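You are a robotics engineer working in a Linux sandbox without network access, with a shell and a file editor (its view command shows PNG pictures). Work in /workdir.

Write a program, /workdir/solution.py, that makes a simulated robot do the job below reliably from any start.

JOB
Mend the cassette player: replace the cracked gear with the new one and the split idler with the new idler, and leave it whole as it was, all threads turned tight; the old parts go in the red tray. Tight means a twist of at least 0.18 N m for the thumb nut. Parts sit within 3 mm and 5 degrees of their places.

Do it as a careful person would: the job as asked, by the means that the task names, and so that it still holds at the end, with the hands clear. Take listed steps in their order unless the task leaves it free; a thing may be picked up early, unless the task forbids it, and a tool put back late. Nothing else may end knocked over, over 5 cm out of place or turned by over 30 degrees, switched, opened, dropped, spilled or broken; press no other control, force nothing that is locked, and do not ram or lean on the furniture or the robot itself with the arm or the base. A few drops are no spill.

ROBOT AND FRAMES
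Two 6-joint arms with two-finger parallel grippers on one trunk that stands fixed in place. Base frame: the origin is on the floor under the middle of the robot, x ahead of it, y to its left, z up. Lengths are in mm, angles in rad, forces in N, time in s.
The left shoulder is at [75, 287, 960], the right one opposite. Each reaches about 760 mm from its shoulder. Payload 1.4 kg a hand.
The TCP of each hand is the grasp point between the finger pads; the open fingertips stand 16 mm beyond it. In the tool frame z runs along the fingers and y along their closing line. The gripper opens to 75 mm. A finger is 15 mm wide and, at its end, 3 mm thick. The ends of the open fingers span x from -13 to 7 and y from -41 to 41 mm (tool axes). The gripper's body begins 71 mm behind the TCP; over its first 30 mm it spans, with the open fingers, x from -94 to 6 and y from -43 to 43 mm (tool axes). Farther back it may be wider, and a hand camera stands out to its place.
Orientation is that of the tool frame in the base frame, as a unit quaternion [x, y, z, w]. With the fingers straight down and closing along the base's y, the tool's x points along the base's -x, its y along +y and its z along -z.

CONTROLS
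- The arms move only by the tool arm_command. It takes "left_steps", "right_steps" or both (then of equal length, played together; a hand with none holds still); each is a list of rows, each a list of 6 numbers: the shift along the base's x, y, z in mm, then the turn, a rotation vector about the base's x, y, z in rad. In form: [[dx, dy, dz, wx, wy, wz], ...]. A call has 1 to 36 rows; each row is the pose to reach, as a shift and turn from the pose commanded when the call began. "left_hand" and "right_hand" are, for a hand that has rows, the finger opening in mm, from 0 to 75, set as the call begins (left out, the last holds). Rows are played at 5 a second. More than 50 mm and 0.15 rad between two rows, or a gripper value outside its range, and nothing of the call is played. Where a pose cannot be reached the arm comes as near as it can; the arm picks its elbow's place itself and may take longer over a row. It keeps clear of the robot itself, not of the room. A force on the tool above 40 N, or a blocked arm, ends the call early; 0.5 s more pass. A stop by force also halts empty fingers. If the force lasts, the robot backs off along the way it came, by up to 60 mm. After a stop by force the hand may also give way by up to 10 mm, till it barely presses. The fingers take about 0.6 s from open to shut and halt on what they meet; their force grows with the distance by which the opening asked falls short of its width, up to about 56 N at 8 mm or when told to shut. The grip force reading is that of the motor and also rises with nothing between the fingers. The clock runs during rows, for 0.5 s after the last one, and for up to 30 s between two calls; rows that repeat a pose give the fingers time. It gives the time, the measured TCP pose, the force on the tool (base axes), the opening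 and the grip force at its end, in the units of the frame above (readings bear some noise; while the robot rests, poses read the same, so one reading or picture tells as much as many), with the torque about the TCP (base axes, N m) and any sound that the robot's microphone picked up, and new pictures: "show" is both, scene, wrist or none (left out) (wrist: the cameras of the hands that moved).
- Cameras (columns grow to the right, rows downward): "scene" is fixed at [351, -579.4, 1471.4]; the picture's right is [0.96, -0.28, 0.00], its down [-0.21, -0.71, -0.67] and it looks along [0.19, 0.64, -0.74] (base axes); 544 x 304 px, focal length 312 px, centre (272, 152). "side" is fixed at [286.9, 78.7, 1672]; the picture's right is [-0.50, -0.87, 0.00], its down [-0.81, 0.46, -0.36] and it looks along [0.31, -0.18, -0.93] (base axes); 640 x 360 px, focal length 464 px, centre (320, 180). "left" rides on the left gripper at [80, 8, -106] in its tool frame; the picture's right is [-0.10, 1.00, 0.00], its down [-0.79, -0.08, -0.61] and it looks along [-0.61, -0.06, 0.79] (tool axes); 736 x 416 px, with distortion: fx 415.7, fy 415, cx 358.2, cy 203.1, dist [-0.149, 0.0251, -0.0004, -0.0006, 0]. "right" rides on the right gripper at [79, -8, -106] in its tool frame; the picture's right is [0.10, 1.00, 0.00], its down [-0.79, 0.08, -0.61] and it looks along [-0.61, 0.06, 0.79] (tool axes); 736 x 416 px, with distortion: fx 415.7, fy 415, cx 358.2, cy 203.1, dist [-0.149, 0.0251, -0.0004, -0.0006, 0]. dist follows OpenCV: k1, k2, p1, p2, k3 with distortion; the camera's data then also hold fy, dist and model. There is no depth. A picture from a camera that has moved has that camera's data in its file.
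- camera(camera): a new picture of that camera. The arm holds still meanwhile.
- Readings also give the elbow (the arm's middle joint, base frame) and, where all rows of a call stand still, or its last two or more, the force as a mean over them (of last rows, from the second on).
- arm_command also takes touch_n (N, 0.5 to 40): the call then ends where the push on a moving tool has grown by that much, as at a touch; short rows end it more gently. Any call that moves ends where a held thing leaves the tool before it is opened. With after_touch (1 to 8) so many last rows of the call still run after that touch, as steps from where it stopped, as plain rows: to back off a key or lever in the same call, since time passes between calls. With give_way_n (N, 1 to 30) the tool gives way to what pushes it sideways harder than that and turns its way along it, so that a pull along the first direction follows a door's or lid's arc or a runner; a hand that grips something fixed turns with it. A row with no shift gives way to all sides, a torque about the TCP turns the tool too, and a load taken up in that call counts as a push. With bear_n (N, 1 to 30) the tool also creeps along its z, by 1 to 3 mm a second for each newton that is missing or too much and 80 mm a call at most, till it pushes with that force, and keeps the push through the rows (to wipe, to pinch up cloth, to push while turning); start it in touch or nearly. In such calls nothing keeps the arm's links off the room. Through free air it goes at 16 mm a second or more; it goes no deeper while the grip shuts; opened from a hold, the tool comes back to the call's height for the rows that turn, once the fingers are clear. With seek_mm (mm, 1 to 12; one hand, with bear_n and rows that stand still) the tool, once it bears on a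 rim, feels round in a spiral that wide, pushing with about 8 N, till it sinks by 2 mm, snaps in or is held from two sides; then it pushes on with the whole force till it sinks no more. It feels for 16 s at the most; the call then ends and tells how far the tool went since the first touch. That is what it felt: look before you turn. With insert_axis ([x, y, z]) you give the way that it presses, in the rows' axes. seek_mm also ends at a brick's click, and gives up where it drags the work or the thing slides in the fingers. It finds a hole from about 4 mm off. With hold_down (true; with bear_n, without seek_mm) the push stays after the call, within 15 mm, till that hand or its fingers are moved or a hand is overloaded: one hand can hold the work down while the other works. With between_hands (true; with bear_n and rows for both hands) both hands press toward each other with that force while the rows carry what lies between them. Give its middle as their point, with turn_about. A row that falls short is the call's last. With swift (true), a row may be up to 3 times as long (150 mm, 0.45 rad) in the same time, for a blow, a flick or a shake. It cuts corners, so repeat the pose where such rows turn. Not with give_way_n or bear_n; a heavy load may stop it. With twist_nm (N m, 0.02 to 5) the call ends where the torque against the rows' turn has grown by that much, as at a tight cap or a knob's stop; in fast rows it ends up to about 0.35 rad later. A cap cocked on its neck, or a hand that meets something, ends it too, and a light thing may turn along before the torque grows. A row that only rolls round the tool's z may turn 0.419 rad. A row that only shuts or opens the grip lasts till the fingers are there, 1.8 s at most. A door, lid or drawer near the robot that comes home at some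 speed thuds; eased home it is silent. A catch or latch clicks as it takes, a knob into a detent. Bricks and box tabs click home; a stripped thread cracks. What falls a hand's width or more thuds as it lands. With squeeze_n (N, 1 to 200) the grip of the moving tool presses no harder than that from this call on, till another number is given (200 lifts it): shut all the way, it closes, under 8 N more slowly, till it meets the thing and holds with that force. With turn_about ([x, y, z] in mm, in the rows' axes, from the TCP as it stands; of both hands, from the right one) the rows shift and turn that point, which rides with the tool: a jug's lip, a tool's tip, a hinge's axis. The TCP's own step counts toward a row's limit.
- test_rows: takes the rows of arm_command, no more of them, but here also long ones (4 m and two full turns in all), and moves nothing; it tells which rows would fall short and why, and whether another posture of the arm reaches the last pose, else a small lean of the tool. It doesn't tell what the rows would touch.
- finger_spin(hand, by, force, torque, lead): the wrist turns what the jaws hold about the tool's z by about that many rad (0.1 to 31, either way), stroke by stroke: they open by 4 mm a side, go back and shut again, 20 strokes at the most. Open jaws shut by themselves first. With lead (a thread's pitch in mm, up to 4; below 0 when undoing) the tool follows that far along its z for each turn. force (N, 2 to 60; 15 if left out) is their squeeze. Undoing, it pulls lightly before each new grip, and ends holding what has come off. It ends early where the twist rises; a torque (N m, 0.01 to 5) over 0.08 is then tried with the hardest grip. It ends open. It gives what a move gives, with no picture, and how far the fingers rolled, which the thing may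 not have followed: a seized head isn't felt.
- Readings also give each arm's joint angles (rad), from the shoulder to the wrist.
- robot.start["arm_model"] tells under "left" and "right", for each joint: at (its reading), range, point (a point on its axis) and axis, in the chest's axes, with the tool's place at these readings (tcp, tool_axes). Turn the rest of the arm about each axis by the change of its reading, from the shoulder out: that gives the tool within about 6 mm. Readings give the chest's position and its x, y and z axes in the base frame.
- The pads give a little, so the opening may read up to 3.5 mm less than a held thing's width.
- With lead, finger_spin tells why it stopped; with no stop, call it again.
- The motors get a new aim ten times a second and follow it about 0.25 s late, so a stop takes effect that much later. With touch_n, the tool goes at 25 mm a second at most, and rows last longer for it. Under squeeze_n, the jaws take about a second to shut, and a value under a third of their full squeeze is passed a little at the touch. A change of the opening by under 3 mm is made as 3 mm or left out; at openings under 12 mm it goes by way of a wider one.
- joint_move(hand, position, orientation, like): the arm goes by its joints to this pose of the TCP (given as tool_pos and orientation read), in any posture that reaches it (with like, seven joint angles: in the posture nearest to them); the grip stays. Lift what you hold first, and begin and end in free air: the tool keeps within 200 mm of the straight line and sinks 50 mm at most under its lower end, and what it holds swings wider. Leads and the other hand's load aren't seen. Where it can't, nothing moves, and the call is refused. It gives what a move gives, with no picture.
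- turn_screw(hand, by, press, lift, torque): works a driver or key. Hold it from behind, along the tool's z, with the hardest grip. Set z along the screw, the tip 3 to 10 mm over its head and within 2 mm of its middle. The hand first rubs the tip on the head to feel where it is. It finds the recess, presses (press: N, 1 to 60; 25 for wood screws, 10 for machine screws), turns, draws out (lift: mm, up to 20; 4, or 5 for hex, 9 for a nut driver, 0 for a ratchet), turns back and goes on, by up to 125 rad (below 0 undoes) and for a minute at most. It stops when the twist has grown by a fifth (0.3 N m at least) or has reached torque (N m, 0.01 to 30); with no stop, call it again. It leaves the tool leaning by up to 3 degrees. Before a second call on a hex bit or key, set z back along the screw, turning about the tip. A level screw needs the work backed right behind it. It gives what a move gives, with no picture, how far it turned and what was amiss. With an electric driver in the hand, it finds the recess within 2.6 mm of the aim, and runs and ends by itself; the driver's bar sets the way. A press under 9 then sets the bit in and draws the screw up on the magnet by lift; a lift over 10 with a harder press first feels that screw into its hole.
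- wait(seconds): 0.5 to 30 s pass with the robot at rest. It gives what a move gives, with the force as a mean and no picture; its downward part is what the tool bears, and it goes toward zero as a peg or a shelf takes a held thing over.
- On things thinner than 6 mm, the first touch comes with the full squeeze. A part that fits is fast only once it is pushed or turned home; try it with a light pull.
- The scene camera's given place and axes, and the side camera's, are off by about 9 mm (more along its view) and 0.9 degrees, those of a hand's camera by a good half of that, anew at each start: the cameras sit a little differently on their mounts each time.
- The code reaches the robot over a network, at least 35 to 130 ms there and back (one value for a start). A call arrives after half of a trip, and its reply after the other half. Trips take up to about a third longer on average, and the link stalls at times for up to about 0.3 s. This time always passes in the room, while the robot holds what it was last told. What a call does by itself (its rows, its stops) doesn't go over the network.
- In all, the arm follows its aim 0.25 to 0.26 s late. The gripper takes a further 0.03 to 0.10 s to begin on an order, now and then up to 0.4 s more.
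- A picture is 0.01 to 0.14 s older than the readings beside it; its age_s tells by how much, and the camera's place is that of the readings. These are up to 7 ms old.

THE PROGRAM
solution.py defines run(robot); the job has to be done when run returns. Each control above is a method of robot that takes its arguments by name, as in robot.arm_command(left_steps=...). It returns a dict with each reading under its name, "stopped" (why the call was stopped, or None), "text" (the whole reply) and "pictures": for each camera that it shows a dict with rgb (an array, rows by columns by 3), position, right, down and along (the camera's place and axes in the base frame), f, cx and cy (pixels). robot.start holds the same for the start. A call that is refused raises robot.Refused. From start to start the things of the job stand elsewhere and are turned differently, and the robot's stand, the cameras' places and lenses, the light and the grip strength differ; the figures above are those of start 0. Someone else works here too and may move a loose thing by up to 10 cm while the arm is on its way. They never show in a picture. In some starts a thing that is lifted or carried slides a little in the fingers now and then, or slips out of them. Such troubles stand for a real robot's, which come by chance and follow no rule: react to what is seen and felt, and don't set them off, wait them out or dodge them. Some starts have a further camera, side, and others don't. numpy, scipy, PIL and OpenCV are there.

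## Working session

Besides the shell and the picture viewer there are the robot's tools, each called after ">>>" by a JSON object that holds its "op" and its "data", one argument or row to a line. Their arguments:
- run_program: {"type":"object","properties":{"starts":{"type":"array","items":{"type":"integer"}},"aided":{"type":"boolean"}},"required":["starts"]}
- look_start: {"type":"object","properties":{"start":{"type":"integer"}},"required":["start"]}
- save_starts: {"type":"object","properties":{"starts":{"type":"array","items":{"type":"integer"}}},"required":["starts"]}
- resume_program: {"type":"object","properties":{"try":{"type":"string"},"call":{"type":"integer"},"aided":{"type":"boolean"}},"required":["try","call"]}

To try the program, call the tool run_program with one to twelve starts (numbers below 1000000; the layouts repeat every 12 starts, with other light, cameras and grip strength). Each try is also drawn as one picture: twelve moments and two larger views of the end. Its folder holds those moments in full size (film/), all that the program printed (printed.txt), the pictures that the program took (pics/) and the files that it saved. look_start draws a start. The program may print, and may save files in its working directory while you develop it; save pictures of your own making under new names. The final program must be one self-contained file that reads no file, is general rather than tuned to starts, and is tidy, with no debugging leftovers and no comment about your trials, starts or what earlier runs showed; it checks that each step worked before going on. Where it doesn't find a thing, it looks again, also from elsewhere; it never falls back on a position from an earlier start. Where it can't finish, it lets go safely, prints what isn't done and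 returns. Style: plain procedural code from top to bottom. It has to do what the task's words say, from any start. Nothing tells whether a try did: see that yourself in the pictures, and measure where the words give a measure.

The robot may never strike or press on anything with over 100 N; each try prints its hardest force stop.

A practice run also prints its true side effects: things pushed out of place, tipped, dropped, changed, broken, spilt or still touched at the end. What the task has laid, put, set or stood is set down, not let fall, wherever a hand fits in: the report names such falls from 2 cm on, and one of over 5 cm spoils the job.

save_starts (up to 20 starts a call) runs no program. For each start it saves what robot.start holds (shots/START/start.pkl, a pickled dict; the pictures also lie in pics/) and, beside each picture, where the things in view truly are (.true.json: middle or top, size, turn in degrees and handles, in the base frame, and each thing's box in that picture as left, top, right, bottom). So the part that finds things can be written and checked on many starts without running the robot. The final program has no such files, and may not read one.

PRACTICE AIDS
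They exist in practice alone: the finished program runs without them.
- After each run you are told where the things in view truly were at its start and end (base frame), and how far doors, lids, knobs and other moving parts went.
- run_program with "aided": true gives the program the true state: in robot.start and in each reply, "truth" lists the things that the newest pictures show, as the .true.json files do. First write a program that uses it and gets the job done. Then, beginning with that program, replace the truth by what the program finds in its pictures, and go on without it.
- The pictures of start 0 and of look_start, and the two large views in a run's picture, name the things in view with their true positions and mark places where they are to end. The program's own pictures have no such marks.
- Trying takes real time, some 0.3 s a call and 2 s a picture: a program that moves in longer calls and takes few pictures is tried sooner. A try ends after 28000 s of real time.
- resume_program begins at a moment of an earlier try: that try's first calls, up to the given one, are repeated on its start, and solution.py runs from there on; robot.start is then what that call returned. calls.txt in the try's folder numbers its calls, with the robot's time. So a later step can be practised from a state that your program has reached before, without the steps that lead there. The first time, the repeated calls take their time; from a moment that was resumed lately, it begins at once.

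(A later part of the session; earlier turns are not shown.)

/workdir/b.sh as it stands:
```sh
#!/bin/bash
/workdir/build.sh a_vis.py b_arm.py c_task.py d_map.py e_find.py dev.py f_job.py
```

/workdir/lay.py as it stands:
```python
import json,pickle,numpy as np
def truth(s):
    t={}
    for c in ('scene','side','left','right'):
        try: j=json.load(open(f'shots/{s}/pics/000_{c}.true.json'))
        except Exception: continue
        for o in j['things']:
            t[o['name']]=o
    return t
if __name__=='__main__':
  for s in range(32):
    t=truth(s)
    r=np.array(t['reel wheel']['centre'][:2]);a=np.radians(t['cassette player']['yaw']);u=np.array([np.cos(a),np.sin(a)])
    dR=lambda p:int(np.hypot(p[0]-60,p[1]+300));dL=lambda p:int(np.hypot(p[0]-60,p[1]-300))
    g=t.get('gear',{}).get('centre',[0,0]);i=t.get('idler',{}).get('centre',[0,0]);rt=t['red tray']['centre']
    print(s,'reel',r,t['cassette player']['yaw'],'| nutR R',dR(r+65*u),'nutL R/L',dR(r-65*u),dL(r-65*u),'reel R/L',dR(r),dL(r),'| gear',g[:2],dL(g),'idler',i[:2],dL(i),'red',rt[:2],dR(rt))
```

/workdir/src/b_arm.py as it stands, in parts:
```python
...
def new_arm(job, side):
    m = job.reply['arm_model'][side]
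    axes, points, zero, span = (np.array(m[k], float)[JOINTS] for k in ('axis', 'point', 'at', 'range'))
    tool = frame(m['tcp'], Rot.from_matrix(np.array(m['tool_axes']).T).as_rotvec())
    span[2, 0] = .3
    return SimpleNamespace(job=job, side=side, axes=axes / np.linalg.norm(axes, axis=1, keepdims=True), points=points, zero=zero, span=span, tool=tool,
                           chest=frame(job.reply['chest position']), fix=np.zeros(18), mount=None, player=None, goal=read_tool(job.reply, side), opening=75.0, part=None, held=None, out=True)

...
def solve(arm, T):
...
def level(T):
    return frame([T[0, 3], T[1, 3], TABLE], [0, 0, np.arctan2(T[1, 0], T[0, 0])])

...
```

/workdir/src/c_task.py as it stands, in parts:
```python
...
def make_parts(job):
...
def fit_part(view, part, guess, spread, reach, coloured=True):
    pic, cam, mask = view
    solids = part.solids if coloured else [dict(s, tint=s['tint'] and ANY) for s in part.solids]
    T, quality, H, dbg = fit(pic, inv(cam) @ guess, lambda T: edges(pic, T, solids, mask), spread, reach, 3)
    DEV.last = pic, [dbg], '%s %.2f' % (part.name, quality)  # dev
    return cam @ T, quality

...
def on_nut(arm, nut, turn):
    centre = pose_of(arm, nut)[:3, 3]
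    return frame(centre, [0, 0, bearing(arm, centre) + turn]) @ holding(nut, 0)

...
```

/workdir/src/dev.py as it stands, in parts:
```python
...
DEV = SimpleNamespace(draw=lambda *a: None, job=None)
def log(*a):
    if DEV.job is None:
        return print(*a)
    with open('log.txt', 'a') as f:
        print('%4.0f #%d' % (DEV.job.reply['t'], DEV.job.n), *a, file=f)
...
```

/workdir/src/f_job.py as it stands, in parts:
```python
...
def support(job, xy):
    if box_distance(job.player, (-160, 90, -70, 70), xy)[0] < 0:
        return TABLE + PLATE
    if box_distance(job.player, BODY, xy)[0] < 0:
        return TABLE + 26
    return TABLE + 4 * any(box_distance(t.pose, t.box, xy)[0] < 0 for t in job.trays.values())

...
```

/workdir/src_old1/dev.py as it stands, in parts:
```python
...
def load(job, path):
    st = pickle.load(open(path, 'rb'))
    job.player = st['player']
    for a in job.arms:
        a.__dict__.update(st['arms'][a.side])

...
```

```bash
cd /workdir && tail -5 runs/022_start10/log.txt | cut -c1-330; python3 - <<'EOF'
import pickle, numpy as np
d = pickle.load(open('shots/10/start.pkl','rb'))
print(d['arm_model']['right']['range'])
EOF
```

```text
1192 #143    see thumb nut ['0.76', '0.68', '0.76', '0.68'] [-0.  -0.   0.5  0.   0.  -0. ]
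1206 #143    do up 6 up 3.1 seen 3.6 sink -0.2 0.02 t1205.9 tip [65.   1.  70.7] z-axis [0.2 0.4] yaw 4 q [0.08, 0.9, 1.13, 1.09, 1.5, 1.43] w 24.2 F [1.2, -0.3, -0.5] M [0.05, -0.1, 0.02] lead [-20.5  10.5 -25.5   2.8   0.9  -5.9] [('cassette player', [493.0, -113.0, 776.0], -78.0, 0), ('thumb nut', [394.0, -323.0, 747.0], -145
1215 #144    look 0.61 [ 4.2 -0.8  0.1 -0.1 -0.1  1.8]
1215 #145    see thumb nut ['0.76', '0.68', '0.76', '0.68'] [-0.   0.   0.4  0.   0.   0. ]
1229 #145    do up 7 up 2.7 seen 3.0 sink -0.2 0.07 t1229.1 tip [64.4  1.2 68.3] z-axis [ 0.  -0.3] yaw 2 q [0.08, 0.94, 1.06, 1.13, 1.5, 1.44] w 24.2 F [-7.4, -0.4, -0.6] M [-0.04, 0.0, 0.07] lead [-18.7  11.4 -24.5   2.8   0.6  -5.9] [('cassette player', [497.0, -114.0, 776.0], -76.0, 0), ('thumb nut', [394.0, -323.0, 747.0], 
[[-2.58309, 3.01942], [-1.53589, 2.05949], [0.0, 0.0], [0.03491, 3.05433], [-1.53589, 1.53589], [0.03491, 3.10669], [-2.05949, 2.05949]]
```

```bash
cd /workdir && cat kk.py; cat > tmp1.py <<'EOF'
import pickle, numpy as np
src = ''.join(open('src/' + f).read() for f in 'a_vis.py b_arm.py c_task.py d_map.py e_find.py dev.py f_job.py'.split())
exec(src)
st = pickle.load(open('runs/022_start10/state.pkl', 'rb'))
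job = SimpleNamespace(reply=pickle.load(open('shots/10/start.pkl', 'rb')))
arm = new_arm(job, 'right'); arm.fix = st['arms']['right']['fix']; arm.player = st['arms']['right']['player']
make_parts(job)
nut = job.nuts[0]; nut.up = 2.2
np.set_printoptions(precision=2)
for t in np.arange(-1.6, 1.7, .125):
    print('%.2f' % t, *solve(arm, on_nut(arm, nut, t)))
EOF
python3 tmp1.py
```

```text
import pickle,cv2,numpy as np
def kept(run):
    k=pickle.load(open('runs/%s/kept.pkl'%run,'rb'))
    for x in k:
        x['pic']['rgb']=cv2.imdecode(x['pic']['rgb'],1)
    return k
def crop(x,P,half=60,scale=3,gamma=.6,im=None):
    from solution import project,put,inv
    uv=project(x['pic'],put(inv(x['tool']@x['mount']),P))
    if im is None:
        im=(255*(x['pic']['rgb'][:,:,::-1]/255.)**gamma).astype(np.uint8)
        im=cv2.resize(im,None,fx=scale,fy=scale,interpolation=cv2.INTER_CUBIC)
    u,v=(uv*scale).astype(int);h=half*scale
    im=cv2.copyMakeBorder(im,h,h,h,h,0)
    return im[max(v,0):max(v,0)+2*h,max(u,0):max(u,0)+2*h]
-1.60 [0.07 0.91 1.12 1.1  1.5  1.55] 0.00970128090340941
-1.48 [0.07 0.94 1.07 1.12 1.5  1.42] 0.0019073908910695863
-1.35 [0.08 0.96 1.02 1.15 1.5  1.3 ] 0.0016016236144872286
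-1.23 [0.08 0.99 0.97 1.17 1.5  1.18] 0.0020228550891004627
-1.10 [0.09 1.02 0.91 1.2  1.5  1.06] 0.0006467372724342135
-0.98 [0.09 1.05 0.86 1.23 1.5  0.94] 0.049005974415673746
-0.85 [0.1  1.08 0.8  1.25 1.5  0.82] 0.003865660358939717
-0.73 [0.11 1.1  0.75 1.28 1.5  0.7 ] 0.002680547105432883
-0.60 [0.12 1.13 0.7  1.3  1.5  0.59] 0.0104719986971674
-0.48 [0.13 1.15 0.66 1.33 1.5  0.47] 0.03660619229222448
-0.35 [0.13 1.17 0.62 1.35 1.5  0.36] 0.08722370239378228
-0.23 [0.15 1.19 0.58 1.36 1.5  0.24] 0.002346708342149143
-0.10 [0.16 1.2  0.56 1.37 1.5  0.13] 0.0040873830254286375
0.02 [0.17 1.2  0.56 1.38 1.5  0.01] 0.005204017819178085
0.15 [ 0.18  1.2   0.56  1.37  1.5  -0.1 ] 0.0048240660552450075
0.27 [ 0.19  1.19  0.59  1.36  1.5  -0.22] 0.0033457590848364215
0.40 [ 0.2   1.17  0.62  1.35  1.51 -0.33] 0.0018251039793383773
0.52 [ 0.21  1.15  0.66  1.33  1.51 -0.45] 0.0880865285300187
0.65 [ 0.22  1.13  0.71  1.3   1.51 -0.56] 0.044118688909512885
0.77 [ 0.23  1.1   0.76  1.28  1.51 -0.68] 0.02835886312433188
0.90 [ 0.23  1.07  0.81  1.25  1.51 -0.79] 0.019880382499164077
1.02 [ 0.24  1.05  0.86  1.23  1.51 -0.91] 0.009930329026434589
1.15 [ 0.25  1.02  0.92  1.2   1.51 -1.03] 0.016805559893702898
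1.27 [ 0.25  0.99  0.97  1.18  1.51 -1.15] 0.055432271938956064
1.40 [ 0.25  0.96  1.02  1.15  1.51 -1.27] 0.0001448455570328315
1.52 [ 0.26  0.93  1.07  1.13  1.51 -1.4 ] 0.0009861073442505054
1.65 [ 0.26  0.91  1.12  1.1   1.51 -1.52] 0.005559651527173971
```

```bash
cd /workdir && grep -h " lay \|spot \|seated\|floor\|take " runs/020_start10/log.txt runs/019_start10/log.txt | cut -c1-170; python3 lay.py 2>/dev/null | head -30; python3 -c "import black" ; python3 -c "import pyflakes"; python3 --version
```

```text
  75 #14 spot thumb nut [ 376. -246.] yaw 0.0 room 34 cost 8 [329]
 319 #29 lay thumb nut True [ 0.6 -0.1 -0.4] [-2.1 -0.6 -7.9] [ 376.6 -246.1  739.6]
 323 #29 spot thumb nut [ 370. -306.] yaw 0.0 room 35 cost 10 [326]
 557 #44 lay thumb nut True [ 0.7 -0.  -0. ] [-1.9 -0.2 -6.1] [ 370.7 -306.   740. ]
 561 #44 spot bridge bar [ 424. -432.] yaw 2.7 room 34 cost 16 [413]
 561 #44 take bridge bar right pitch 0.0 cost 4.7 d 434 yaw 1.1
 588 #51 lay bridge bar True [ 1.9 -0.4  0.2] [-1.9  0.6 -6. ] [ 425.9 -432.4  740.2]
 592 #51 spot reel wheel [ 352. -354.] yaw 0.0 room 14 cost 42 [319]
 592 #51 take reel wheel right pitch 0.0 cost 0.3 d 433 yaw -0.9
 619 #58 lay reel wheel True [ 0.6  0.4 -0. ] [-1.7 -0.5 -9.4] [ 352.6 -353.6  740. ]
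 623 #58 spot cracked gear [ 484. -318.] yaw 0.0 room 34 cost 11 [441]
 623 #58 take cracked gear right pitch 0.0 cost 0.2 d 426 yaw 0.9
 652 #65 lay cracked gear True [2.  0.5 0.7] [-2.4 -0.6 -8.1] [ 486.  -317.5  744.7]
 656 #65 spot new gear [370.  78.] yaw 0.0 room 11 cost 57 [385, 469]
 658 #65 take new gear left pitch 0.3 cost 0.0 d 407 yaw -0.0
 673 #67    floor True -3.3800758750961677 1.2423539592693942 [-1.8  0.1 -7.5]
 690 #69 lay new gear True [ 0.6  0.  -1.6] [-0.8  0.4 -8.2] [370.6  78.  738.4]
 698 #69 take new gear right pitch 0.1 cost 0.3 d 470 yaw 0.6
 715 #71    floor True -4.458212830862635 -1.952774896300184 [ -1.6  -1.5 -12.2]
 735 #76    seated [-1.3  0.7 -1.5] [-0.  -1.6 -8.1]
 741 #78 spot split idler [ 532. -348.] yaw 0.0 room 17 cost 54 [493]
 741 #78 take split idler right pitch 0.0 cost 0.1 d 442 yaw -0.3
 770 #85 lay split idler True [1.3 0.5 0.5] [-2.1  0.2 -7.9] [ 533.3 -347.5  744.5]
 774 #85 spot new idler [370.  78.] yaw 0.0 room 14 cost 47 [385, 469]
 779 #85 take new idler left pitch 0.2 cost 0.1 d 506 yaw -0.0
 794 #87    floor True -0.09682309187815008 0.33055521935841625 [ 0.7  1.4 -6.9]
 812 #89 lay new idler True [ 0.4  0.2 -2. ] [-1.   0.6 -8.4] [370.4  78.2 738. ]
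 819 #89 take new idler right pitch 0.1 cost 0.4 d 470 yaw 0.6
 835 #91    floor True -0.6569769192674357 -1.752216616341002 [-0.5 -0.8 -8.5]
 858 #96    seated [ 0.2  1.  -1.3] [-0.6 -0.5 -8.6]
 864 #98 take reel wheel right pitch 0.0 cost 0.2 d 319 yaw -0.8
 881 #100    floor True -1.3859891152485488 -1.0223276369806626 [ 0.8 -0.9 -7.6]
 916 #105    seated [-0.   0.5 -1.6] [-1.7  1.  -9.4]
 922 #107 take bridge bar right pitch 0.0 cost 0.0 d 416 yaw 0.0
  76 #43 spot thumb nut [ 376. -246.] yaw 0.0 room 34 cost 8 [330]
 316 #59 lay thumb nut True [-1.2  0.4 -0.8] [ 0.6  0.  -8.3] [ 374.8 -245.6  739.2]
 320 #59 spot thumb nut [ 370. -306.] yaw 0.0 room 36 cost 10 [326]
0 reel [484. -67.] -109.0 | nutR R 437 nutL R/L 533 539 reel R/L 483 560 | gear [460.0, 215.0] 408 idler [572.0, 236.0] 515 red [526.0, -260.0] 467
1 reel [ 515. -127.] -146.0 | nutR R 423 nutL R/L 550 641 reel R/L 486 623 | gear [410.0, 154.0] 379 idler [533.0, 231.0] 478 red [471.0, -333.0] 412
2 reel [493. -65.] -70.0 | nutR R 487 nutL R/L 506 510 reel R/L 492 566 | gear [460.0, 215.0] 408 idler [572.0, 262.0] 513 red [531.0, -281.0] 471
3 reel [492. -68.] -75.0 | nutR R 479 nutL R/L 509 515 reel R/L 490 567 | gear [294.0, 203.0] 253 idler [408.0, 216.0] 357 red [383.0, -267.0] 324
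4 reel [ 492. -146.] -93.0 | nutR R 437 nutL R/L 487 578 reel R/L 458 620 | gear [499.0, 153.0] 462 idler [545.0, 233.0] 489 red [572.0, -328.0] 512
5 reel [ 478. -120.] -98.0 | nutR R 424 nutL R/L 492 555 reel R/L 455 592 | gear [412.0, 168.0] 375 idler [470.0, 125.0] 445 red [544.0, -317.0] 484
6 reel [552.  53.] -53.0 | nutR R 610 nutL R/L 607 493 reel R/L 605 550 | gear [460.0, 315.0] 400 idler [470.0, 384.0] 418 red [534.0, -183.0] 488
7 reel [492.  14.] -96.0 | nutR R 492 nutL R/L 579 491 reel R/L 534 518 | gear [410.0, 265.0] 351 idler [491.0, 288.0] 431 red [496.0, -219.0] 443
8 reel [513.  50.] -66.0 | nutR R 560 nutL R/L 591 467 reel R/L 572 517 | gear [360.0, 315.0] 300 idler [396.0, 384.0] 346 red [422.0, -157.0] 389
9 reel [ 513. -129.] -106.0 | nutR R 448 nutL R/L 525 596 reel R/L 484 623 | gear [510.0, 165.0] 469 idler [529.0, 235.0] 473 red [604.0, -331.0] 544
10 reel [ 468. -131.] -94.0 | nutR R 416 nutL R/L 474 551 reel R/L 441 593 | gear [457.0, 150.0] 424 idler [558.0, 154.0] 518 red [526.0, -333.0] 467
11 reel [ 474. -138.] -88.0 | nutR R 427 nutL R/L 470 555 reel R/L 444 602 | gear [410.0, 160.0] 376 idler [529.0, 191.0] 481 red [475.0, -325.0] 415
12 reel [484. -67.] -109.0 | nutR R 437 nutL R/L 533 539 reel R/L 483 560 | gear [460.0, 215.0] 408 idler [572.0, 236.0] 515 red [526.0, -260.0] 467
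13 reel [ 515. -127.] -146.0 | nutR R 423 nutL R/L 550 641 reel R/L 486 623 | gear [410.0, 154.0] 379 idler [533.0, 231.0] 478 red [471.0, -333.0] 412
14 reel [493. -65.] -70.0 | nutR R 487 nutL R/L 506 510 reel R/L 492 566 | gear [460.0, 215.0] 408 idler [572.0, 262.0] 513 red [531.0, -281.0] 471
15 reel [492. -68.] -75.0 | nutR R 479 nutL R/L 509 515 reel R/L 490 567 | gear [294.0, 203.0] 253 idler [408.0, 216.0] 357 red [383.0, -267.0] 324
16 reel [ 492. -146.] -93.0 | nutR R 437 nutL R/L 487 578 reel R/L 458 620 | gear [499.0, 153.0] 462 idler [545.0, 233.0] 489 red [572.0, -328.0] 512
17 reel [ 478. -120.] -98.0 | nutR R 424 nutL R/L 492 555 reel R/L 455 592 | gear [412.0, 168.0] 375 idler [470.0, 125.0] 445 red [544.0, -317.0] 484
18 reel [552.  53.] -53.0 | nutR R 610 nutL R/L 607 493 reel R/L 605 550 | gear [460.0, 315.0] 400 idler [470.0, 384.0] 418 red [534.0, -183.0] 488
19 reel [492.  14.] -96.0 | nutR R 492 nutL R/L 579 491 reel R/L 534 518 | gear [410.0, 265.0] 351 idler [491.0, 288.0] 431 red [496.0, -219.0] 443
20 reel [513.  50.] -66.0 | nutR R 560 nutL R/L 591 467 reel R/L 572 517 | gear [360.0, 315.0] 300 idler [396.0, 384.0] 346 red [421.0, -158.0] 387
Python 3.13.15Traceback (most recent call last):
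  File "<string>", line 1, in <module>
    import black
ModuleNotFoundError: No module named 'black'
Traceback (most recent call last):
  File "<string>", line 1, in <module>
    import pyflakes
ModuleNotFoundError: No module named 'pyflakes'
```

```bash
cd /workdir && python3 - <<'EOF'
s = open('src2/b.py').read()
s = s.replace("""                    guess = level(T, support(job, T))
                    found.append(fit_solids(view, part.solids, guess, (4, 4, 2, .004, .004, .05), 6, 3)[:2])
                    DEV.fits.append((found[-1][1], DEV.dbg, found[-1][0][:3, 3]))  # dev
    DEV.best('pick out ' + part.name)  # dev
""", """                    found.append(fit_part(view, part, level(T, support(job, T)), (4, 4, 2, .004, .004, .05), [6]))
    log('pick out', part.name, [('%.2f' % q, T[:3, 3]) for T, q in sorted(found[1:], key=lambda f: -f[1])[:3]])  # dev
""")
open('src2/b.py', 'w').write(s)
EOF
./b.sh
```

```text
(no output)
```

>>> {"op": "run_program", "data": {
  "starts": [10,3],
  "aided": true
}}

```text
start 10: the program ran to its end; ended at 1535 s after 1018 calls; force stops 0; side effects: none; picture: runs/024_start10/film.png
truly, at the start (base frame, mm): cassette player middle [461.0, -96.0, 776.0], turned -94.0 degrees; gear middle [457.0, 150.0, 748.0], turned -88.0 degrees; idler middle [558.0, 154.0, 748.0], turned -137.0 degrees; reel wheel middle [468.0, -131.0, 782.0], turned -94.0 degrees; bridge bar middle [468.0, -131.0, 797.0], turned -94.0 degrees; thumb nut middle [472.0, -66.0, 808.0], turned -94.0 degrees; thumb nut middle [463.0, -196.0, 808.0], turned -94.0 degrees; cracked gear middle [447.0, -106.0, 777.0], turned -94.0 degrees; split idler middle [487.0, -153.0, 777.0], turned -94.0 degrees; deck scrap top [526.0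, -333.0, 744.0], turned -93.0 degrees; blue tray middle [521.0, 173.0, 746.0], turned -88.0 degrees; red tray middle [526.0, -333.0, 752.0], turned -93.0 degrees
truly, at the end (base frame, mm): cassette player middle [461.0, -96.0, 776.0], turned -94.0 degrees; gear middle [447.0, -106.0, 777.0], turned -136.0 degrees; idler middle [487.0, -154.0, 777.0], turned 155.0 degrees; reel wheel middle [468.0, -131.0, 782.0], turned -93.0 degrees; bridge bar middle [467.0, -132.0, 797.0], turned -94.0 degrees; thumb nut middle [395.0, -321.0, 747.0], turned -60.0 degrees; thumb nut middle [463.0, -196.0, 808.0], turned -146.0 degrees; cracked gear middle [507.0, -329.0, 748.0], turned 175.0 degrees; split idler middle [553.0, -356.0, 748.0], turned -68.0 degrees; deck scrap top [526.0, -334.0, 744.0], turned -93.0 degrees; red tray middle [526.0, -334.0, 752.0], turned -93.0 degrees; blue tray middle [522.0, 173.0, 746.0], turned -88.0 degrees; orange t-shirt middle [641.0, 433.0, 781.0], its own corners (two of the hem, then the upper outer ends) [[640.0, 422.0, 783.0], [648.0, 426.0, 745.0], [660.0, 493.0, 745.0], [698.0, 390.0, 745.0]], the middle of its top edge [702.0, 438.0, 746.0], 17% lying open; teal tray middle [650.0, 440.0, 746.0], turned -90.0 degrees
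Stopped: the inner thumb nut was not found. Not done: screw the inner thumb nut on tight; check the cracked gear in the red tray; check the split idler in the red tray; slide the player back.

start 3: the program ran to its end; ended at 1764 s after 1076 calls; force stops 0; side effects: none; picture: runs/024_start3/film.png
truly, at the start (base frame, mm): cassette player middle [474.0, -36.0, 776.0], turned -75.0 degrees; gear middle [294.0, 203.0, 748.0], turned -85.0 degrees; idler middle [408.0, 216.0, 748.0], turned -136.0 degrees; reel wheel middle [492.0, -68.0, 782.0], turned -75.0 degrees; bridge bar middle [492.0, -68.0, 797.0], turned -75.0 degrees; thumb nut middle [475.0, -5.0, 808.0], turned -75.0 degrees; thumb nut middle [508.0, -131.0, 808.0], turned -75.0 degrees; cracked gear middle [464.0, -50.0, 777.0], turned -75.0 degrees; split idler middle [517.0, -83.0, 777.0], turned -75.0 degrees; deck scrap top [383.0, -267.0, 744.0], turned -93.0 degrees; blue tray middle [357.0, 228.0, 746.0], turned -85.0 degrees; red tray middle [383.0, -267.0, 752.0], turned -93.0 degrees
truly, at the end (base frame, mm): cassette player middle [482.0, -35.0, 776.0], turned -77.0 degrees; gear middle [472.0, -49.0, 777.0], turned -118.0 degrees; idler middle [523.0, -83.0, 777.0], turned -47.0 degrees; reel wheel middle [499.0, -67.0, 782.0], turned -76.0 degrees; bridge bar middle [499.0, -67.0, 797.0], turned -77.0 degrees; thumb nut middle [484.0, -4.0, 808.0], turned -9.0 degrees; thumb nut middle [513.0, -130.0, 808.0], turned -114.0 degrees; cracked gear middle [395.0, -266.0, 748.0], turned -163.0 degrees; split idler middle [346.0, -241.0, 748.0], turned -99.0 degrees; deck scrap top [383.0, -267.0, 744.0], turned -93.0 degrees; red tray middle [383.0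, -267.0, 752.0], turned -93.0 degrees; blue tray middle [358.0, 229.0, 746.0], turned -85.0 degrees; orange t-shirt middle [491.0, 483.0, 781.0], its own corners (two of the hem, then the upper outer ends) [[490.0, 472.0, 783.0], [498.0, 476.0, 745.0], [510.0, 543.0, 745.0], [548.0, 441.0, 745.0]], the middle of its top edge [552.0, 488.0, 746.0], 17% lying open; teal tray middle [500.0, 490.0, 746.0], turned -90.0 degrees; yellow tub middle [510.0, -542.0, 762.0], turned -90.0 degrees
```

```bash
cd /workdir; for r in runs/024*; do echo $r; grep -v "   look\|   see \|survey\|undo rise\|   sits\|do up" $r/log.txt | cut -c1-190 | head -100; done
```

```text
runs/024_start10
   0 #0 mount 0.73
   0 #0 mount 0.84
   0 #0 === step 0 prepare None call 0
   6 #1 find player 0.77
  24 #7 fix [1.7 0.9 1.  1.3 1.  1.6 1.8] [-1.6  0.9  0.6  0.1  3.3 -2.3] [ 3.7 35.2 -2.1] [-0.2 -1.1 -0.3]
  42 #8 find player 0.77
  61 #14 fix [0.9 1.3 1.2 1.8 1.3 2.  1. ] [1.6 1.2 0.6 1.6 1.6 1.3] [21.3 22.3  1.4] [-0.4 -0.7 -1. ]
  74 #14 tray red 1.0 [ 497.9 -323.1] [164.8 132.8]
  74 #14 tray blue 1.0 [513.5 182.1] [235.2 169.7]
  74 #41 pick out new gear [('0.86', array([450.2, 162.7, 743.9])), ('0.83', array([452.5, 164.7, 744. ])), ('0.82', array([449.7, 167. , 743.8]))]
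  74 #44 pick out new idler [('0.83', array([551.2, 158.4, 741.4])), ('0.81', array([549.8, 160.4, 742.5])), ('0.80', array([548.6, 161.3, 744.1]))]
  74 #44 === step 1 park outer thumb nut call 46
  74 #44 spot outer thumb nut [ 376. -246.] yaw 0.0 room 34 cost 8 [331]
 306 #72 lay outer thumb nut True [-0.2  0.3 -0.8] [-0.  -0.4 -8.7] [ 375.8 -245.7  739.2]
 310 #72 === step 2 park inner thumb nut call 162
 310 #72 spot inner thumb nut [ 370. -306.] yaw 0.0 room 36 cost 10 [327]
 529 #99 SAID stopped in row 2 (right hand): the held thing left the tool; the commanded pose is now the measured one
 529 #99 SURPRISE part tip [-65.4   0.7 117.6] ax [-0.1 -0.5] yaw -151 q2 0.93 q5 -1.37 w 5.3 F [4.5, 3.7, 0.4] Mz 0.0 lead [0. 0. 0. 0. 0. 0.] [('thumb nut', [509.0, -61.0, 781.0], -132.0, 
 538 #105 pick out inner thumb nut [('0.44', array([377.9, -74. , 766.8])), ('0.43', array([506.5, -87.8, 772.2])), ('0.32', array([379.2, -53. , 764.6]))]
 541 #109 pick out inner thumb nut [('0.73', array([500.2, -50.9, 771.4])), ('0.47', array([507.7, -84.1, 771.2])), ('0.27', array([386.1, -76.1, 766. ]))]
 541 #109 spot inner thumb nut [ 370. -306.] yaw 0.0 room 36 cost 10 [327]
 541 #109 take inner thumb nut right pitch 0.2 cost 8.9 d 500 turn -1.2
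 559 #112    held [ 3.3 -0.  25.1] tip [-75.   38.2  40.1] ax [6.5 9.6] yaw 53 q2 0.91 q5 1.22 w 24.3 F [0.6, 0.3, 2.4] Mz 0.01 lead [-3.5 -4.2 -9.9 -1.1  1.1 -0.2]
 574 #113 lay inner thumb nut True [-0.1  0.6 -3.5] [ 0.7  0.1 -5.6] [ 369.9 -305.4  736.5]
 578 #113 === step 3 park bridge bar call 310
 578 #113 spot bridge bar [ 418. -432.] yaw 2.7 room 36 cost 16 [409]
 578 #113 take bridge bar right pitch 0.0 cost 4.9 d 429 turn 1.1
 591 #119    held [-13.6  -0.2  15.4] tip [13.3 -0.1 52.4] ax [0.1 0. ] yaw -180 q2 1.33 q5 -1.01 w 21.6 F [1.0, -0.3, -0.3] Mz 0.02 lead [ 1.7  0.1  1.4  0.2 -0.1 -0.1]
 607 #120 lay bridge bar True [ 1.  -0.3 -0. ] [ 0.3  1.  -8.5] [ 419.  -432.3  740. ]
 611 #120 === step 4 park reel wheel call 336
 611 #120 spot reel wheel [ 352. -354.] yaw 0.0 room 14 cost 41 [320]
 611 #120 take reel wheel right pitch 0.0 cost 0.5 d 434 turn -0.9
 625 #126    held [-0.5  0.3 26.4] tip [-0.2 -0.2 43.4] ax [0.2 0. ] yaw 65 q2 1.24 q5 0.87 w 48.7 F [-1.4, -0.5, 0.7] Mz -0.02 lead [-0.3  0.  -2.1 -0.2 -0.1  0.1]
 639 #127 lay reel wheel True [ 0.4 -0.2 -0.1] [ 0.5 -0.3 -6.4] [ 352.4 -354.2  739.9]
 643 #127 === step 5 scrap cracked gear call 361
 643 #127 spot cracked gear [ 484. -318.] yaw 0.0 room 33 cost 11 [442]
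 643 #127 take cracked gear right pitch 0.0 cost 0.2 d 427 turn 0.9
 657 #133    held [-0.3  0.1 16. ] tip [-23.6 -22.   33.1] ax [ 0.3 -0. ] yaw 173 q2 1.31 q5 -0.79 w 40.7 F [-1.9, -1.7, 0.0] Mz 0.02 lead [ 0.9  0.3 -1.   0.3  0.   0.1]
 665 #134    red 886 886 900
 672 #134 lay cracked gear True [ 1.2 -0.3 -0.5] [-0.3  0.  -7.3] [ 485.2 -318.3  743.5]
 676 #134 === step 6 mount new gear call 384
 676 #134 spot new gear [370.  78.] yaw 0.0 room 10 cost 61 [385, 469]
 679 #134 take new gear left pitch 0.2 cost 3.3 d 405 turn -0.3
 693 #136    floor True -0.5 2.0 [ 0.5 -1.7 -6.7]
 696 #137    held [-0.3 -0.  16.3] tip [-282.1  -36.9    2.3] ax [6.2 9.1] yaw 56 q2 1.66 q5 -0.33 w 40.8 F [0.7, -1.2, 2.7] Mz 0.05 lead [-1.7 -0.6 -3.5 -0.   0.   0.1]
 713 #138 lay new gear True [-1.4  0.2 -1. ] [ 1.4 -1.9 -8.5] [368.6  78.2 739. ]
 720 #138 take new gear right pitch 0.1 cost 1.4 d 468 turn 0.6
 741 #140    floor True -0.2 0.4 [  0.2  -0.8 -11. ]
 745 #141    held [-0.5 -0.1 15.5] tip [-183.1 -105.4   -0. ] ax [-5.6  0.1] yaw 178 q2 1.07 q5 -0.54 w 40.5 F [1.6, 1.8, 0.2] Mz 0.01 lead [-0.1  0.  -3.2  0.1 -0.1  0.2]
 757 #145    hover 0 [ 0.2 -0.2  2. ] [0. 0.] [-1.   0.5 -2.6] held [-0.6 -0.1 15.5]
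 760 #145    on [ -0.2  -0.9 -10.3] [ 0.5  0.4 -2.4]
 762 #145    seated [-0.1 -0.6  0.2] [ 0.   0.8 -8.4]
 767 #147 === step 7 scrap split idler call 457
 767 #147 spot split idler [ 532. -348.] yaw 0.0 room 17 cost 55 [494]
 767 #147 take split idler right pitch 0.2 cost 4.0 d 441 turn -0.9
 783 #153    held [ 0.8  0.1 16.1] tip [20.9 21.2 33.3] ax [ 5.6 10. ] yaw 62 q2 1.43 q5 0.91 w 33.9 F [0.1, -0.4, -0.1] Mz 0.01 lead [ 1.3 -0.1  1.2 -0.3 -0.  -0.1]
 790 #154    red 506 506 676
 796 #154 lay split idler True [-1.6 -0.   0.6] [ 2.5  1.3 -7.7] [ 530.4 -348.   744.6]
 800 #154 === step 8 mount new idler call 481
 800 #154 spot new idler [370.  78.] yaw 0.0 room 13 cost 50 [385, 469]
 802 #154 take new idler left pitch 0.2 cost 3.4 d 501 turn 0.0
 818 #156    floor True 1.1 1.7 [-3.4 -0.8 -7.7]
 821 #157    held [ 3.9  0.2 15.4] tip [-293.5   69.     1.9] ax [ 2.6 11.6] yaw 78 q2 0.93 q5 -0.04 w 33.7 F [-2.5, 0.6, 0.5] Mz 0.03 lead [-1.2 -0.7 -3.3 -0.1  0.   0.1]
 834 #158 lay new idler True [-1.5  0.   2.2] [ 1.7 -2.5 -5.7] [368.5  78.  742.2]
 841 #158 take new idler right pitch 0.1 cost 1.5 d 468 turn 0.6
 849 #159 SURPRISE part tip [-185.8 -110.8   45. ] ax [-5.4  0.1] yaw 178 q2 1.05 q5 -0.53 w 48.5 F [0.7, -0.3, 0.2] Mz -0.02 lead [ 0.9  1.5 -3.7  0.1  0.5  0.1] [('idler', [348.0, -22.0, 7
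 858 #160 pick out new idler [('0.76', array([336. ,  -1.3, 739.6]))]
 861 #160 take new idler right pitch 0.0 cost 0.4 d 390 turn -0.8
 876 #162    floor True 0.4 -0.2 [ 0.  -1.1 -7.1]
 879 #163    held [ 1.7 -0.  15. ] tip [-100.  -127.    -0.9] ax [0.3 0. ] yaw 96 q2 1.54 q5 0.70 w 33.9 F [1.9, 2.2, 1.1] Mz 0.04 lead [ 0.2  0.7 -3.2 -0.   0.1 -0.1]
 895 #167    hover 0 [0.1 0.4 4.1] [0. 0.] [ 1.6  1.5 -0.9] held [ 1.7  0.  15. ]
 898 #167    CAUGHT [-0.7  1.5 -0.7] [-1.7  0.8 -8.2]
 905 #171    hover 1 [-0.2  0.1  2.2] [-0.  0.] [1.2 0.  1.1] held [ 2.   0.1 14.4]
 908 #171    CAUGHT [ 0.3  0.9 -1.7] [ 0.6  0.  -7. ]
 918 #175    hover 2 [-0.3  0.8  5. ] [ 0.1 -0.8] [-0.7  1.2 -2.6] held [ 3.5 -0.1 12.7]
 920 #175    CAUGHT [0.  0.2 1.5] [-1.2  1.4 -7.1]
 925 #179    hover 3 [0.2 1.1 3.5] [0.6 0.8] [ 0.6  2.  -1.4] held [ 2.2  0.  14.3]
 928 #179    CAUGHT [-0.5  2.2  0.5] [-1.2  1.9 -6.4]
 938 #183    hover 4 [-0.9 -1.   2.2] [-1.1 -0.2] [ 1.2  1.  -1.8] held [ 1.8  0.1 14.9]
 940 #183    CAUGHT [-1.5  1.4 -0.9] [-1.3 -0.2 -6.9]
 944 #187    hover 5 [ 0.7 -0.7  1.4] [ 1.  -0.7] [1.4 1.  3.5] held [ 2.3  0.1 14. ]
 948 #187    on [ 0.4 -0.7 -6.3] [ 1.4 -0.7 -4.9]
 951 #187    seated [ 0.5 -0.7  0.5] [  1.5  -0.5 -11.2]
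 957 #189 === step 9 mount reel wheel call 615
 957 #189 take reel wheel right pitch 0.0 cost 0.5 d 321 turn -0.8
 973 #191    floor True 0.8 0.5 [ 1.4  0.5 -8. ]
 979 #192    held [ 1.   0.2 28.2] tip [246.4 -71.6  13.3] ax [ 0.  -0.3] yaw 38 q2 1.93 q5 0.71 w 48.7 F [-0.1, 0.0, -1.0] Mz 0.04 lead [-0.1  1.4 -0.4 -0.5 -0.2 -0.1]
 995 #196    hover 0 [-0.   0.1  2.8] [0. 0.] [1.  1.9 1.9] held [ 1.   0.1 28.2]
 998 #196    CAUGHT [-0.6  1.5  0.8] [-1.6  0.9 -8.1]
1002 #200    hover 1 [ 0.2 -0.2  2.7] [-0.  0.] [-0.1  1.5 -1. ] held [ 0.4  0.1 28.9]
1005 #200    on [-0.2  0.6 -6.6] [-0.8  0.9 -3.7]
1011 #200    seated [-0.3  0.6 -0.9] [-0.6 -0.1 -7.4]
1017 #202 === step 10 mount bridge bar call 672
1017 #202 take bridge bar right pitch 0.0 cost 5.5 d 397 turn 0.0
1032 #204    floor True 0.3 0.6 [-1.   2.2 -9.8]
1035 #205    held [-12.3   0.1  15.5] tip [314.2  -8.5   0.4] ax [0.4 0.5] yaw 75 q2 1.44 q5 0.00 w 21.6 F [-2.2, 1.3, 0.9] Mz 0.05 lead [ 0.4  2.4 -3.6  0.   0.1 -0.1]
1053 #209    hover 0 [ 0.3 -0.5  1.1  0.3 -0.3  1.6] [0. 0.] [1.2 1.7 0.5] held [-12.7  -0.2  15.6]
1056 #209    on [ 0.2  0.2 -7.2  0.2  0.3 -7.8] [ 0.9  1.8 -2.5]
1060 #209    seated [ 0.1  0.2 -0.6] [ 1.4  1.6 -7.5]
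1065 #211 === step 11 mount outer thumb nut call 715
runs/024_start3
   0 #0 mount 0.84
   0 #0 mount 0.83
   0 #0 === step 0 prepare None call 0
   5 #1 find player 0.80
  24 #7 fix [1.  1.9 1.2 1.9 1.1 1.7 1. ] [ 0.3  0.3  0.6 -0.8  0.9  0.3] [ 3.  -0.8 -1. ] [-0.2 -0.5  0.2]
  42 #8 find player 0.77
  61 #14 fix [1.  0.7 1.7 2.2 1.3 1.9 1.3] [ 0.   1.3 -0.6 -3.   1.8  0.5] [ -9.7 -12.2   0.3] [-0.6 -0.8  0.2]
  75 #14 tray red 1.0 [ 378.  -266.1] [158.  130.4]
  75 #14 tray blue 1.0 [345.3 231.6] [235.5 166.2]
  75 #33 pick out new gear [('0.83', array([283.3, 208.8, 743.8])), ('0.52', array([469.5,  87.1, 772.6])), ('0.49', array([395.7, 220.8, 744.2]))]
  75 #40 pick out new idler [('0.84', array([398.8, 219.9, 742.9])), ('0.84', array([396. , 220.1, 742.5])), ('0.83', array([395.7, 221.8, 742.6]))]
  75 #40 === step 1 park outer thumb nut call 46
  75 #40 shift right 0 0.0 0.4198459914534671 [-50. -10.   0.   0.   0.  -0.]
  95 #43   drag [-47.3  -8.5  -0.9   0.3  -0.2  -0. ] lead [ 1.3  2.3 21.1  0.8 -0.3 -0. ]
  98 #44   drag [-17.4   0.4  -1.2   0.1   0.2   2. ] lead [-13.7   3.3  20.7   0.6   1.6   2. ]
 102 #45   drag [-5.3  1.2 -1.6 -0.1  0.7  0.3] lead [-18.4   4.6  20.3   1.    2.9   2.2]
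 107 #46 spot outer thumb nut [ 316. -120.] yaw 0.0 room 35 cost 7 [314]
 342 #74 lay outer thumb nut True [-0.1  0.3 -1.9] [ 1.   0.1 -6.9] [ 315.9 -119.7  738.1]
 346 #74 === step 2 park inner thumb nut call 188
 346 #74 spot inner thumb nut [298. -60.] yaw 0.0 room 37 cost 7 [339]
 613 #104 lay inner thumb nut True [-0.3 -0.3 -2.1] [ 0.3  0.6 -7.4] [297.7 -60.3 737.9]
 617 #104 === step 3 park bridge bar call 329
 617 #104 spot bridge bar [238. -54.] yaw 1.6 room 36 cost 10 [304]
 617 #104 take bridge bar right pitch 0.0 cost 6.0 d 452 turn -1.9
 631 #110    held [-13.6  -0.1  15.2] tip [-13.   -0.1  52.2] ax [-0.1 -0.6] yaw 0 q2 1.40 q5 1.77 w 21.5 F [-2.2, -1.1, 0.8] Mz 0.0 lead [ 0.7 -0.4 -0.1 -0.2 -0.1 -0.2]
 650 #111 lay bridge bar True [ 0.2  0.3 -0.8] [-0.2  0.  -8.3] [238.2 -53.7 739.2]
 654 #111 === step 4 park reel wheel call 355
 654 #111 spot reel wheel [268.  78.] yaw 0.0 room 32 cost 12 [431]
 654 #111 take reel wheel right pitch 0.0 cost 0.2 d 447 turn -0.8
 668 #117    held [-0.2  0.1 24.3] tip [-0.1 -0.4 41.3] ax [ 0.2 -0.3] yaw 62 q2 1.10 q5 0.69 w 48.7 F [0.7, 1.7, 0.3] Mz 0.01 lead [-0.3 -0.6 -0.4 -0.1  0.1 -0.1]
 683 #118 lay reel wheel True [0.5 0.4 0.2] [ -1.1  -0.6 -10.3] [268.5  78.4 740.2]
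 687 #118 === step 5 scrap cracked gear call 379
 687 #118 spot cracked gear [ 388. -264.] yaw 0.0 room 33 cost 10 [333]
 687 #118 take cracked gear right pitch 0.0 cost 0.4 d 434 turn 1.1
 701 #124    held [-1.1  0.  15.9] tip [-22.9 -21.9  32.9] ax [-0.  -0.2] yaw 169 q2 1.31 q5 -0.98 w 40.3 F [-2.7, -0.4, 0.8] Mz 0.01 lead [ 0.4 -0.1 -1.7  0.2 -0.1 -0.1]
 708 #125    red 811 811 900
 715 #125 lay cracked gear True [ 0.9  0.6 -0.1] [-1.5 -0.6 -6.5] [ 388.9 -263.4  743.9]
 720 #125 === step 6 mount new gear call 403
 720 #125 spot new gear [292.   0.] yaw 0.0 room 21 cost 21 [390, 379]
 721 #125 take new gear left pitch 0.0 cost 0.5 d 260 turn 0.0
 736 #127    floor True -0.6 1.2 [-0.3 -0.3 -6.9]
 740 #128    held [-0.1 -0.  14.8] tip [-309.5  -88.9   -0. ] ax [-0.1 -0.4] yaw 56 q2 2.18 q5 0.01 w 40.9 F [-0.6, 0.6, 3.2] Mz 0.04 lead [ 0.3  1.3 -3.1  0.3 -0.3 -0. ]
 754 #129 lay new gear True [-1.8  0.  -1. ] [ 0.2 -0.4 -5.7] [290.2   0.  739. ]
 763 #129 take new gear right pitch 0.0 cost 0.9 d 379 turn -0.6
 779 #131    floor True -1.2 -0.2 [-0.8 -0.1 -8.7]
 782 #132    held [-0.2  0.  15.2] tip [-116.9 -133.4   -0.7] ax [0.1 0. ] yaw 94 q2 1.61 q5 0.54 w 40.6 F [1.6, 0.6, 1.2] Mz 0.08 lead [-0.4  0.  -3.5 -0.   0.   0. ]
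 793 #136    hover 0 [-0.  -0.1  4.8] [0. 0.] [ 0.4 -1.9 -3.5] held [-0.3 -0.4 15.2]
 796 #136    on [ 0.4  0.4 -6.4] [-0.1 -1.4 -4.3]
 800 #136    seated [ 0.5  0.5 -0.6] [-0.1 -1.2 -9.6]
 806 #138 === step 7 scrap split idler call 467
 806 #138 spot split idler [ 340. -240.] yaw 0.0 room 15 cost 41 [289]
 806 #138 take split idler right pitch 0.0 cost 1.2 d 461 turn -0.9
 821 #144    held [-0.   0.  16.5] tip [20.6 20.3 33.5] ax [-0.   0.4] yaw 51 q2 1.02 q5 0.83 w 33.9 F [2.2, 1.0, 1.2] Mz -0.04 lead [-0.7 -1.1 -2.4 -0.1  0.2 -0. ]
 828 #145    red 657 657 676
 836 #145 lay split idler True [ 1.1  0.3 -0.9] [-1.6 -0.6 -9.4] [ 341.1 -239.7  743.1]
 840 #145 === step 8 mount new idler call 491
 840 #145 spot new idler [292.   0.] yaw 0.0 room 25 cost 16 [390, 379]
 842 #145 take new idler left pitch 0.0 cost 0.4 d 369 turn 0.1
 856 #147    floor True 0.1 0.7 [ 2.  -1.7 -8.4]
 860 #148    held [-1.2  0.1 14.8] tip [-298.8   25.    -0.6] ax [ 0.  -0.3] yaw 73 q2 1.64 q5 0.13 w 33.9 F [0.2, -0.4, 1.1] Mz 0.04 lead [-0.1 -0.4 -3.1 -0.   0.  -0. ]
 875 #149 lay new idler True [-0.1 -0.3 -0.3] [-1.3  0.9 -6.4] [291.9  -0.3 739.7]
 883 #149 take new idler right pitch 0.0 cost 0.8 d 379 turn 1.5
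 900 #151    floor True 0.3 0.1 [-0.2 -0.8 -7.2]
 904 #152    held [ 1.3 -0.1 14.7] tip [-114.2 -132.5   -1.8] ax [0.  0.1] yaw -146 q2 1.78 q5 -1.39 w 33.9 F [-0.8, -0.9, 0.4] Mz 0.0 lead [ 0.4  0.3 -3.   0.3  0.  -0. ]
 919 #156    hover 0 [-0.2  0.3  2.7] [0. 0.] [ 0.2 -1.5 -3.7] held [ 1.3  0.1 14.8]
 921 #156    CAUGHT [ 0.   0.8 -1.9] [-0.4 -1.6 -7.1]
 931 #160    hover 1 [-0.3 -0.2  2.2] [-0.  0.] [ 0.4 -0.1  0.4] held [ 2.1 -0.2 13. ]
 933 #160    CAUGHT [-1.3 -0.3  1.4] [ 0.9 -1.2 -6.9]
 943 #164    hover 2 [-0.3  0.5  2.7] [ 0.1 -0.8] [ 0.3 -0.3  0.6] held [ 1.2  0.1 14.3]
 947 #164    on [-0.8  0.1 -7.9] [-1.5 -0.8 -4.7]
 949 #164    seated [-0.7  0.7  0.6] [-2.1 -1.2 -8.7]
 956 #166 === step 9 mount reel wheel call 584
 956 #166 take reel wheel right pitch 0.0 cost 0.2 d 432 turn -0.5
 973 #168    floor True -0.8 0.4 [-0.8 -1.  -7.2]
 978 #169    held [-0.1 -0.2 28.7] tip [-193.1 -132.    13.9] ax [-0.1 -0.5] yaw 111 q2 1.21 q5 0.40 w 48.4 F [-0.2, -2.0, -0.4] Mz -0.01 lead [-0.1  0.5  0.7  0.2 -0.3 -0.1]
 995 #173    hover 0 [ 0.9 -1.   3.2] [0. 0.] [ 1.7 -0.   2. ] held [ 0.1 -0.2 28.7]
 999 #173    on [ 0.   0.4 -6.2] [ 0.4 -1.4 -4.6]
1005 #173    seated [ 0.3  0.8 -1.1] [ 0.3 -1.2 -7.8]
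1011 #175 === step 10 mount bridge bar call 634
1011 #175 take bridge bar right pitch 0.0 cost 6.1 d 293 turn 0.7
1026 #177    floor True 1.1 -0.3 [-1.2 -1.6 -7.8]
1030 #178    held [-14.2  -0.2  15.3] tip [ -59.3 -198.7   -1. ] ax [-0.1 -0.2] yaw 166 q2 2.08 q5 -0.60 w 21.5 F [-1.0, -1.6, 1.6] Mz 0.0 lead [ 0.5  0.  -3.5  0.2 -0.2 -0. ]
1047 #182    hover 0 [ 0.  -0.   2.7  0.  -0.5  2.7] [0. 0.] [ 1.8  1.  -1. ] held [-14.1  -0.1  15.3]
1049 #182    CAUGHT [-0.7  1.7 -0.  -0.7  1.  -0.2] [-0.2 -0.6 -6.2]
1054 #186    hover 1 [-0.2  0.4  2.1 -0.2  0.1  2.5] [-0.  0.] [-0.4  0.7  2.8] held [-14.   -0.2  15.2]
1057 #186    on [ 0.1  0.6 -6.1  0.1  0.6 -6.2] [-0.1  1.4 -0.9]
1062 #186    seated [ 0.6  1.  -0.8] [-0.1  1.7 -8.2]
1068 #188 === step 11 mount outer thumb nut call 682
1068 #188 take outer thumb nut right pitch 0.0 cost 1.2 d 315 turn -0.2
1084 #190    floor True 0.2 -0.5 [-0.9  0.2 -9.1]
1090 #191    held [ 1.2  0.1 22.3] tip [   7.7 -137.4    4.2] ax [-0.4  0.5] yaw 102 q2 1.93 q5 0.13 w 24.1 F [0.0, -0.6, 0.1] Mz 0.01 lead [-0.5  0.5  0.7  0.1 -0.2  0.1]
1104 #195    hover 0 [-0.1  0.4  1.9] [0. 0.] [ 0.5 -0.3  3.8] held [ 1.2 -0.  22.4]
1107 #195    on [-0.7 -0.4 -4.4] [ 0.9 -1.4 -1.8]
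1108 #195    nut on [-0.4 -0.4  5.4] [ 0.9 -1.  -5.6]
1349 #222 SAID stopped in row 9 (right hand): the torque grew by the amount asked; the commanded pose is now the measured one
1358 #224 SAID stopped in row 3 (right hand): the torque grew by the amount asked; the commanded pose is now the measured one
1361 #224 === step 12 mount inner thumb nut call 838
1361 #224 take inner thumb nut right pitch 0.0 cost 0.8 d 339 turn -0.0
1376 #226    floor True -0.0 -0.4 [-0.6  0.  -6.4]
1382 #227    held [-0.4 -0.  23.1] tip [ -54.1 -141.7    6.5] ax [-0.7  0.3] yaw 120 q2 1.81 q5 -0.01 w 24.1 F [-0.7, -0.5, -0.7] Mz 0.0 lead [ 1.3  0.8  2.  -0.2 -0.1 -0.4]
```

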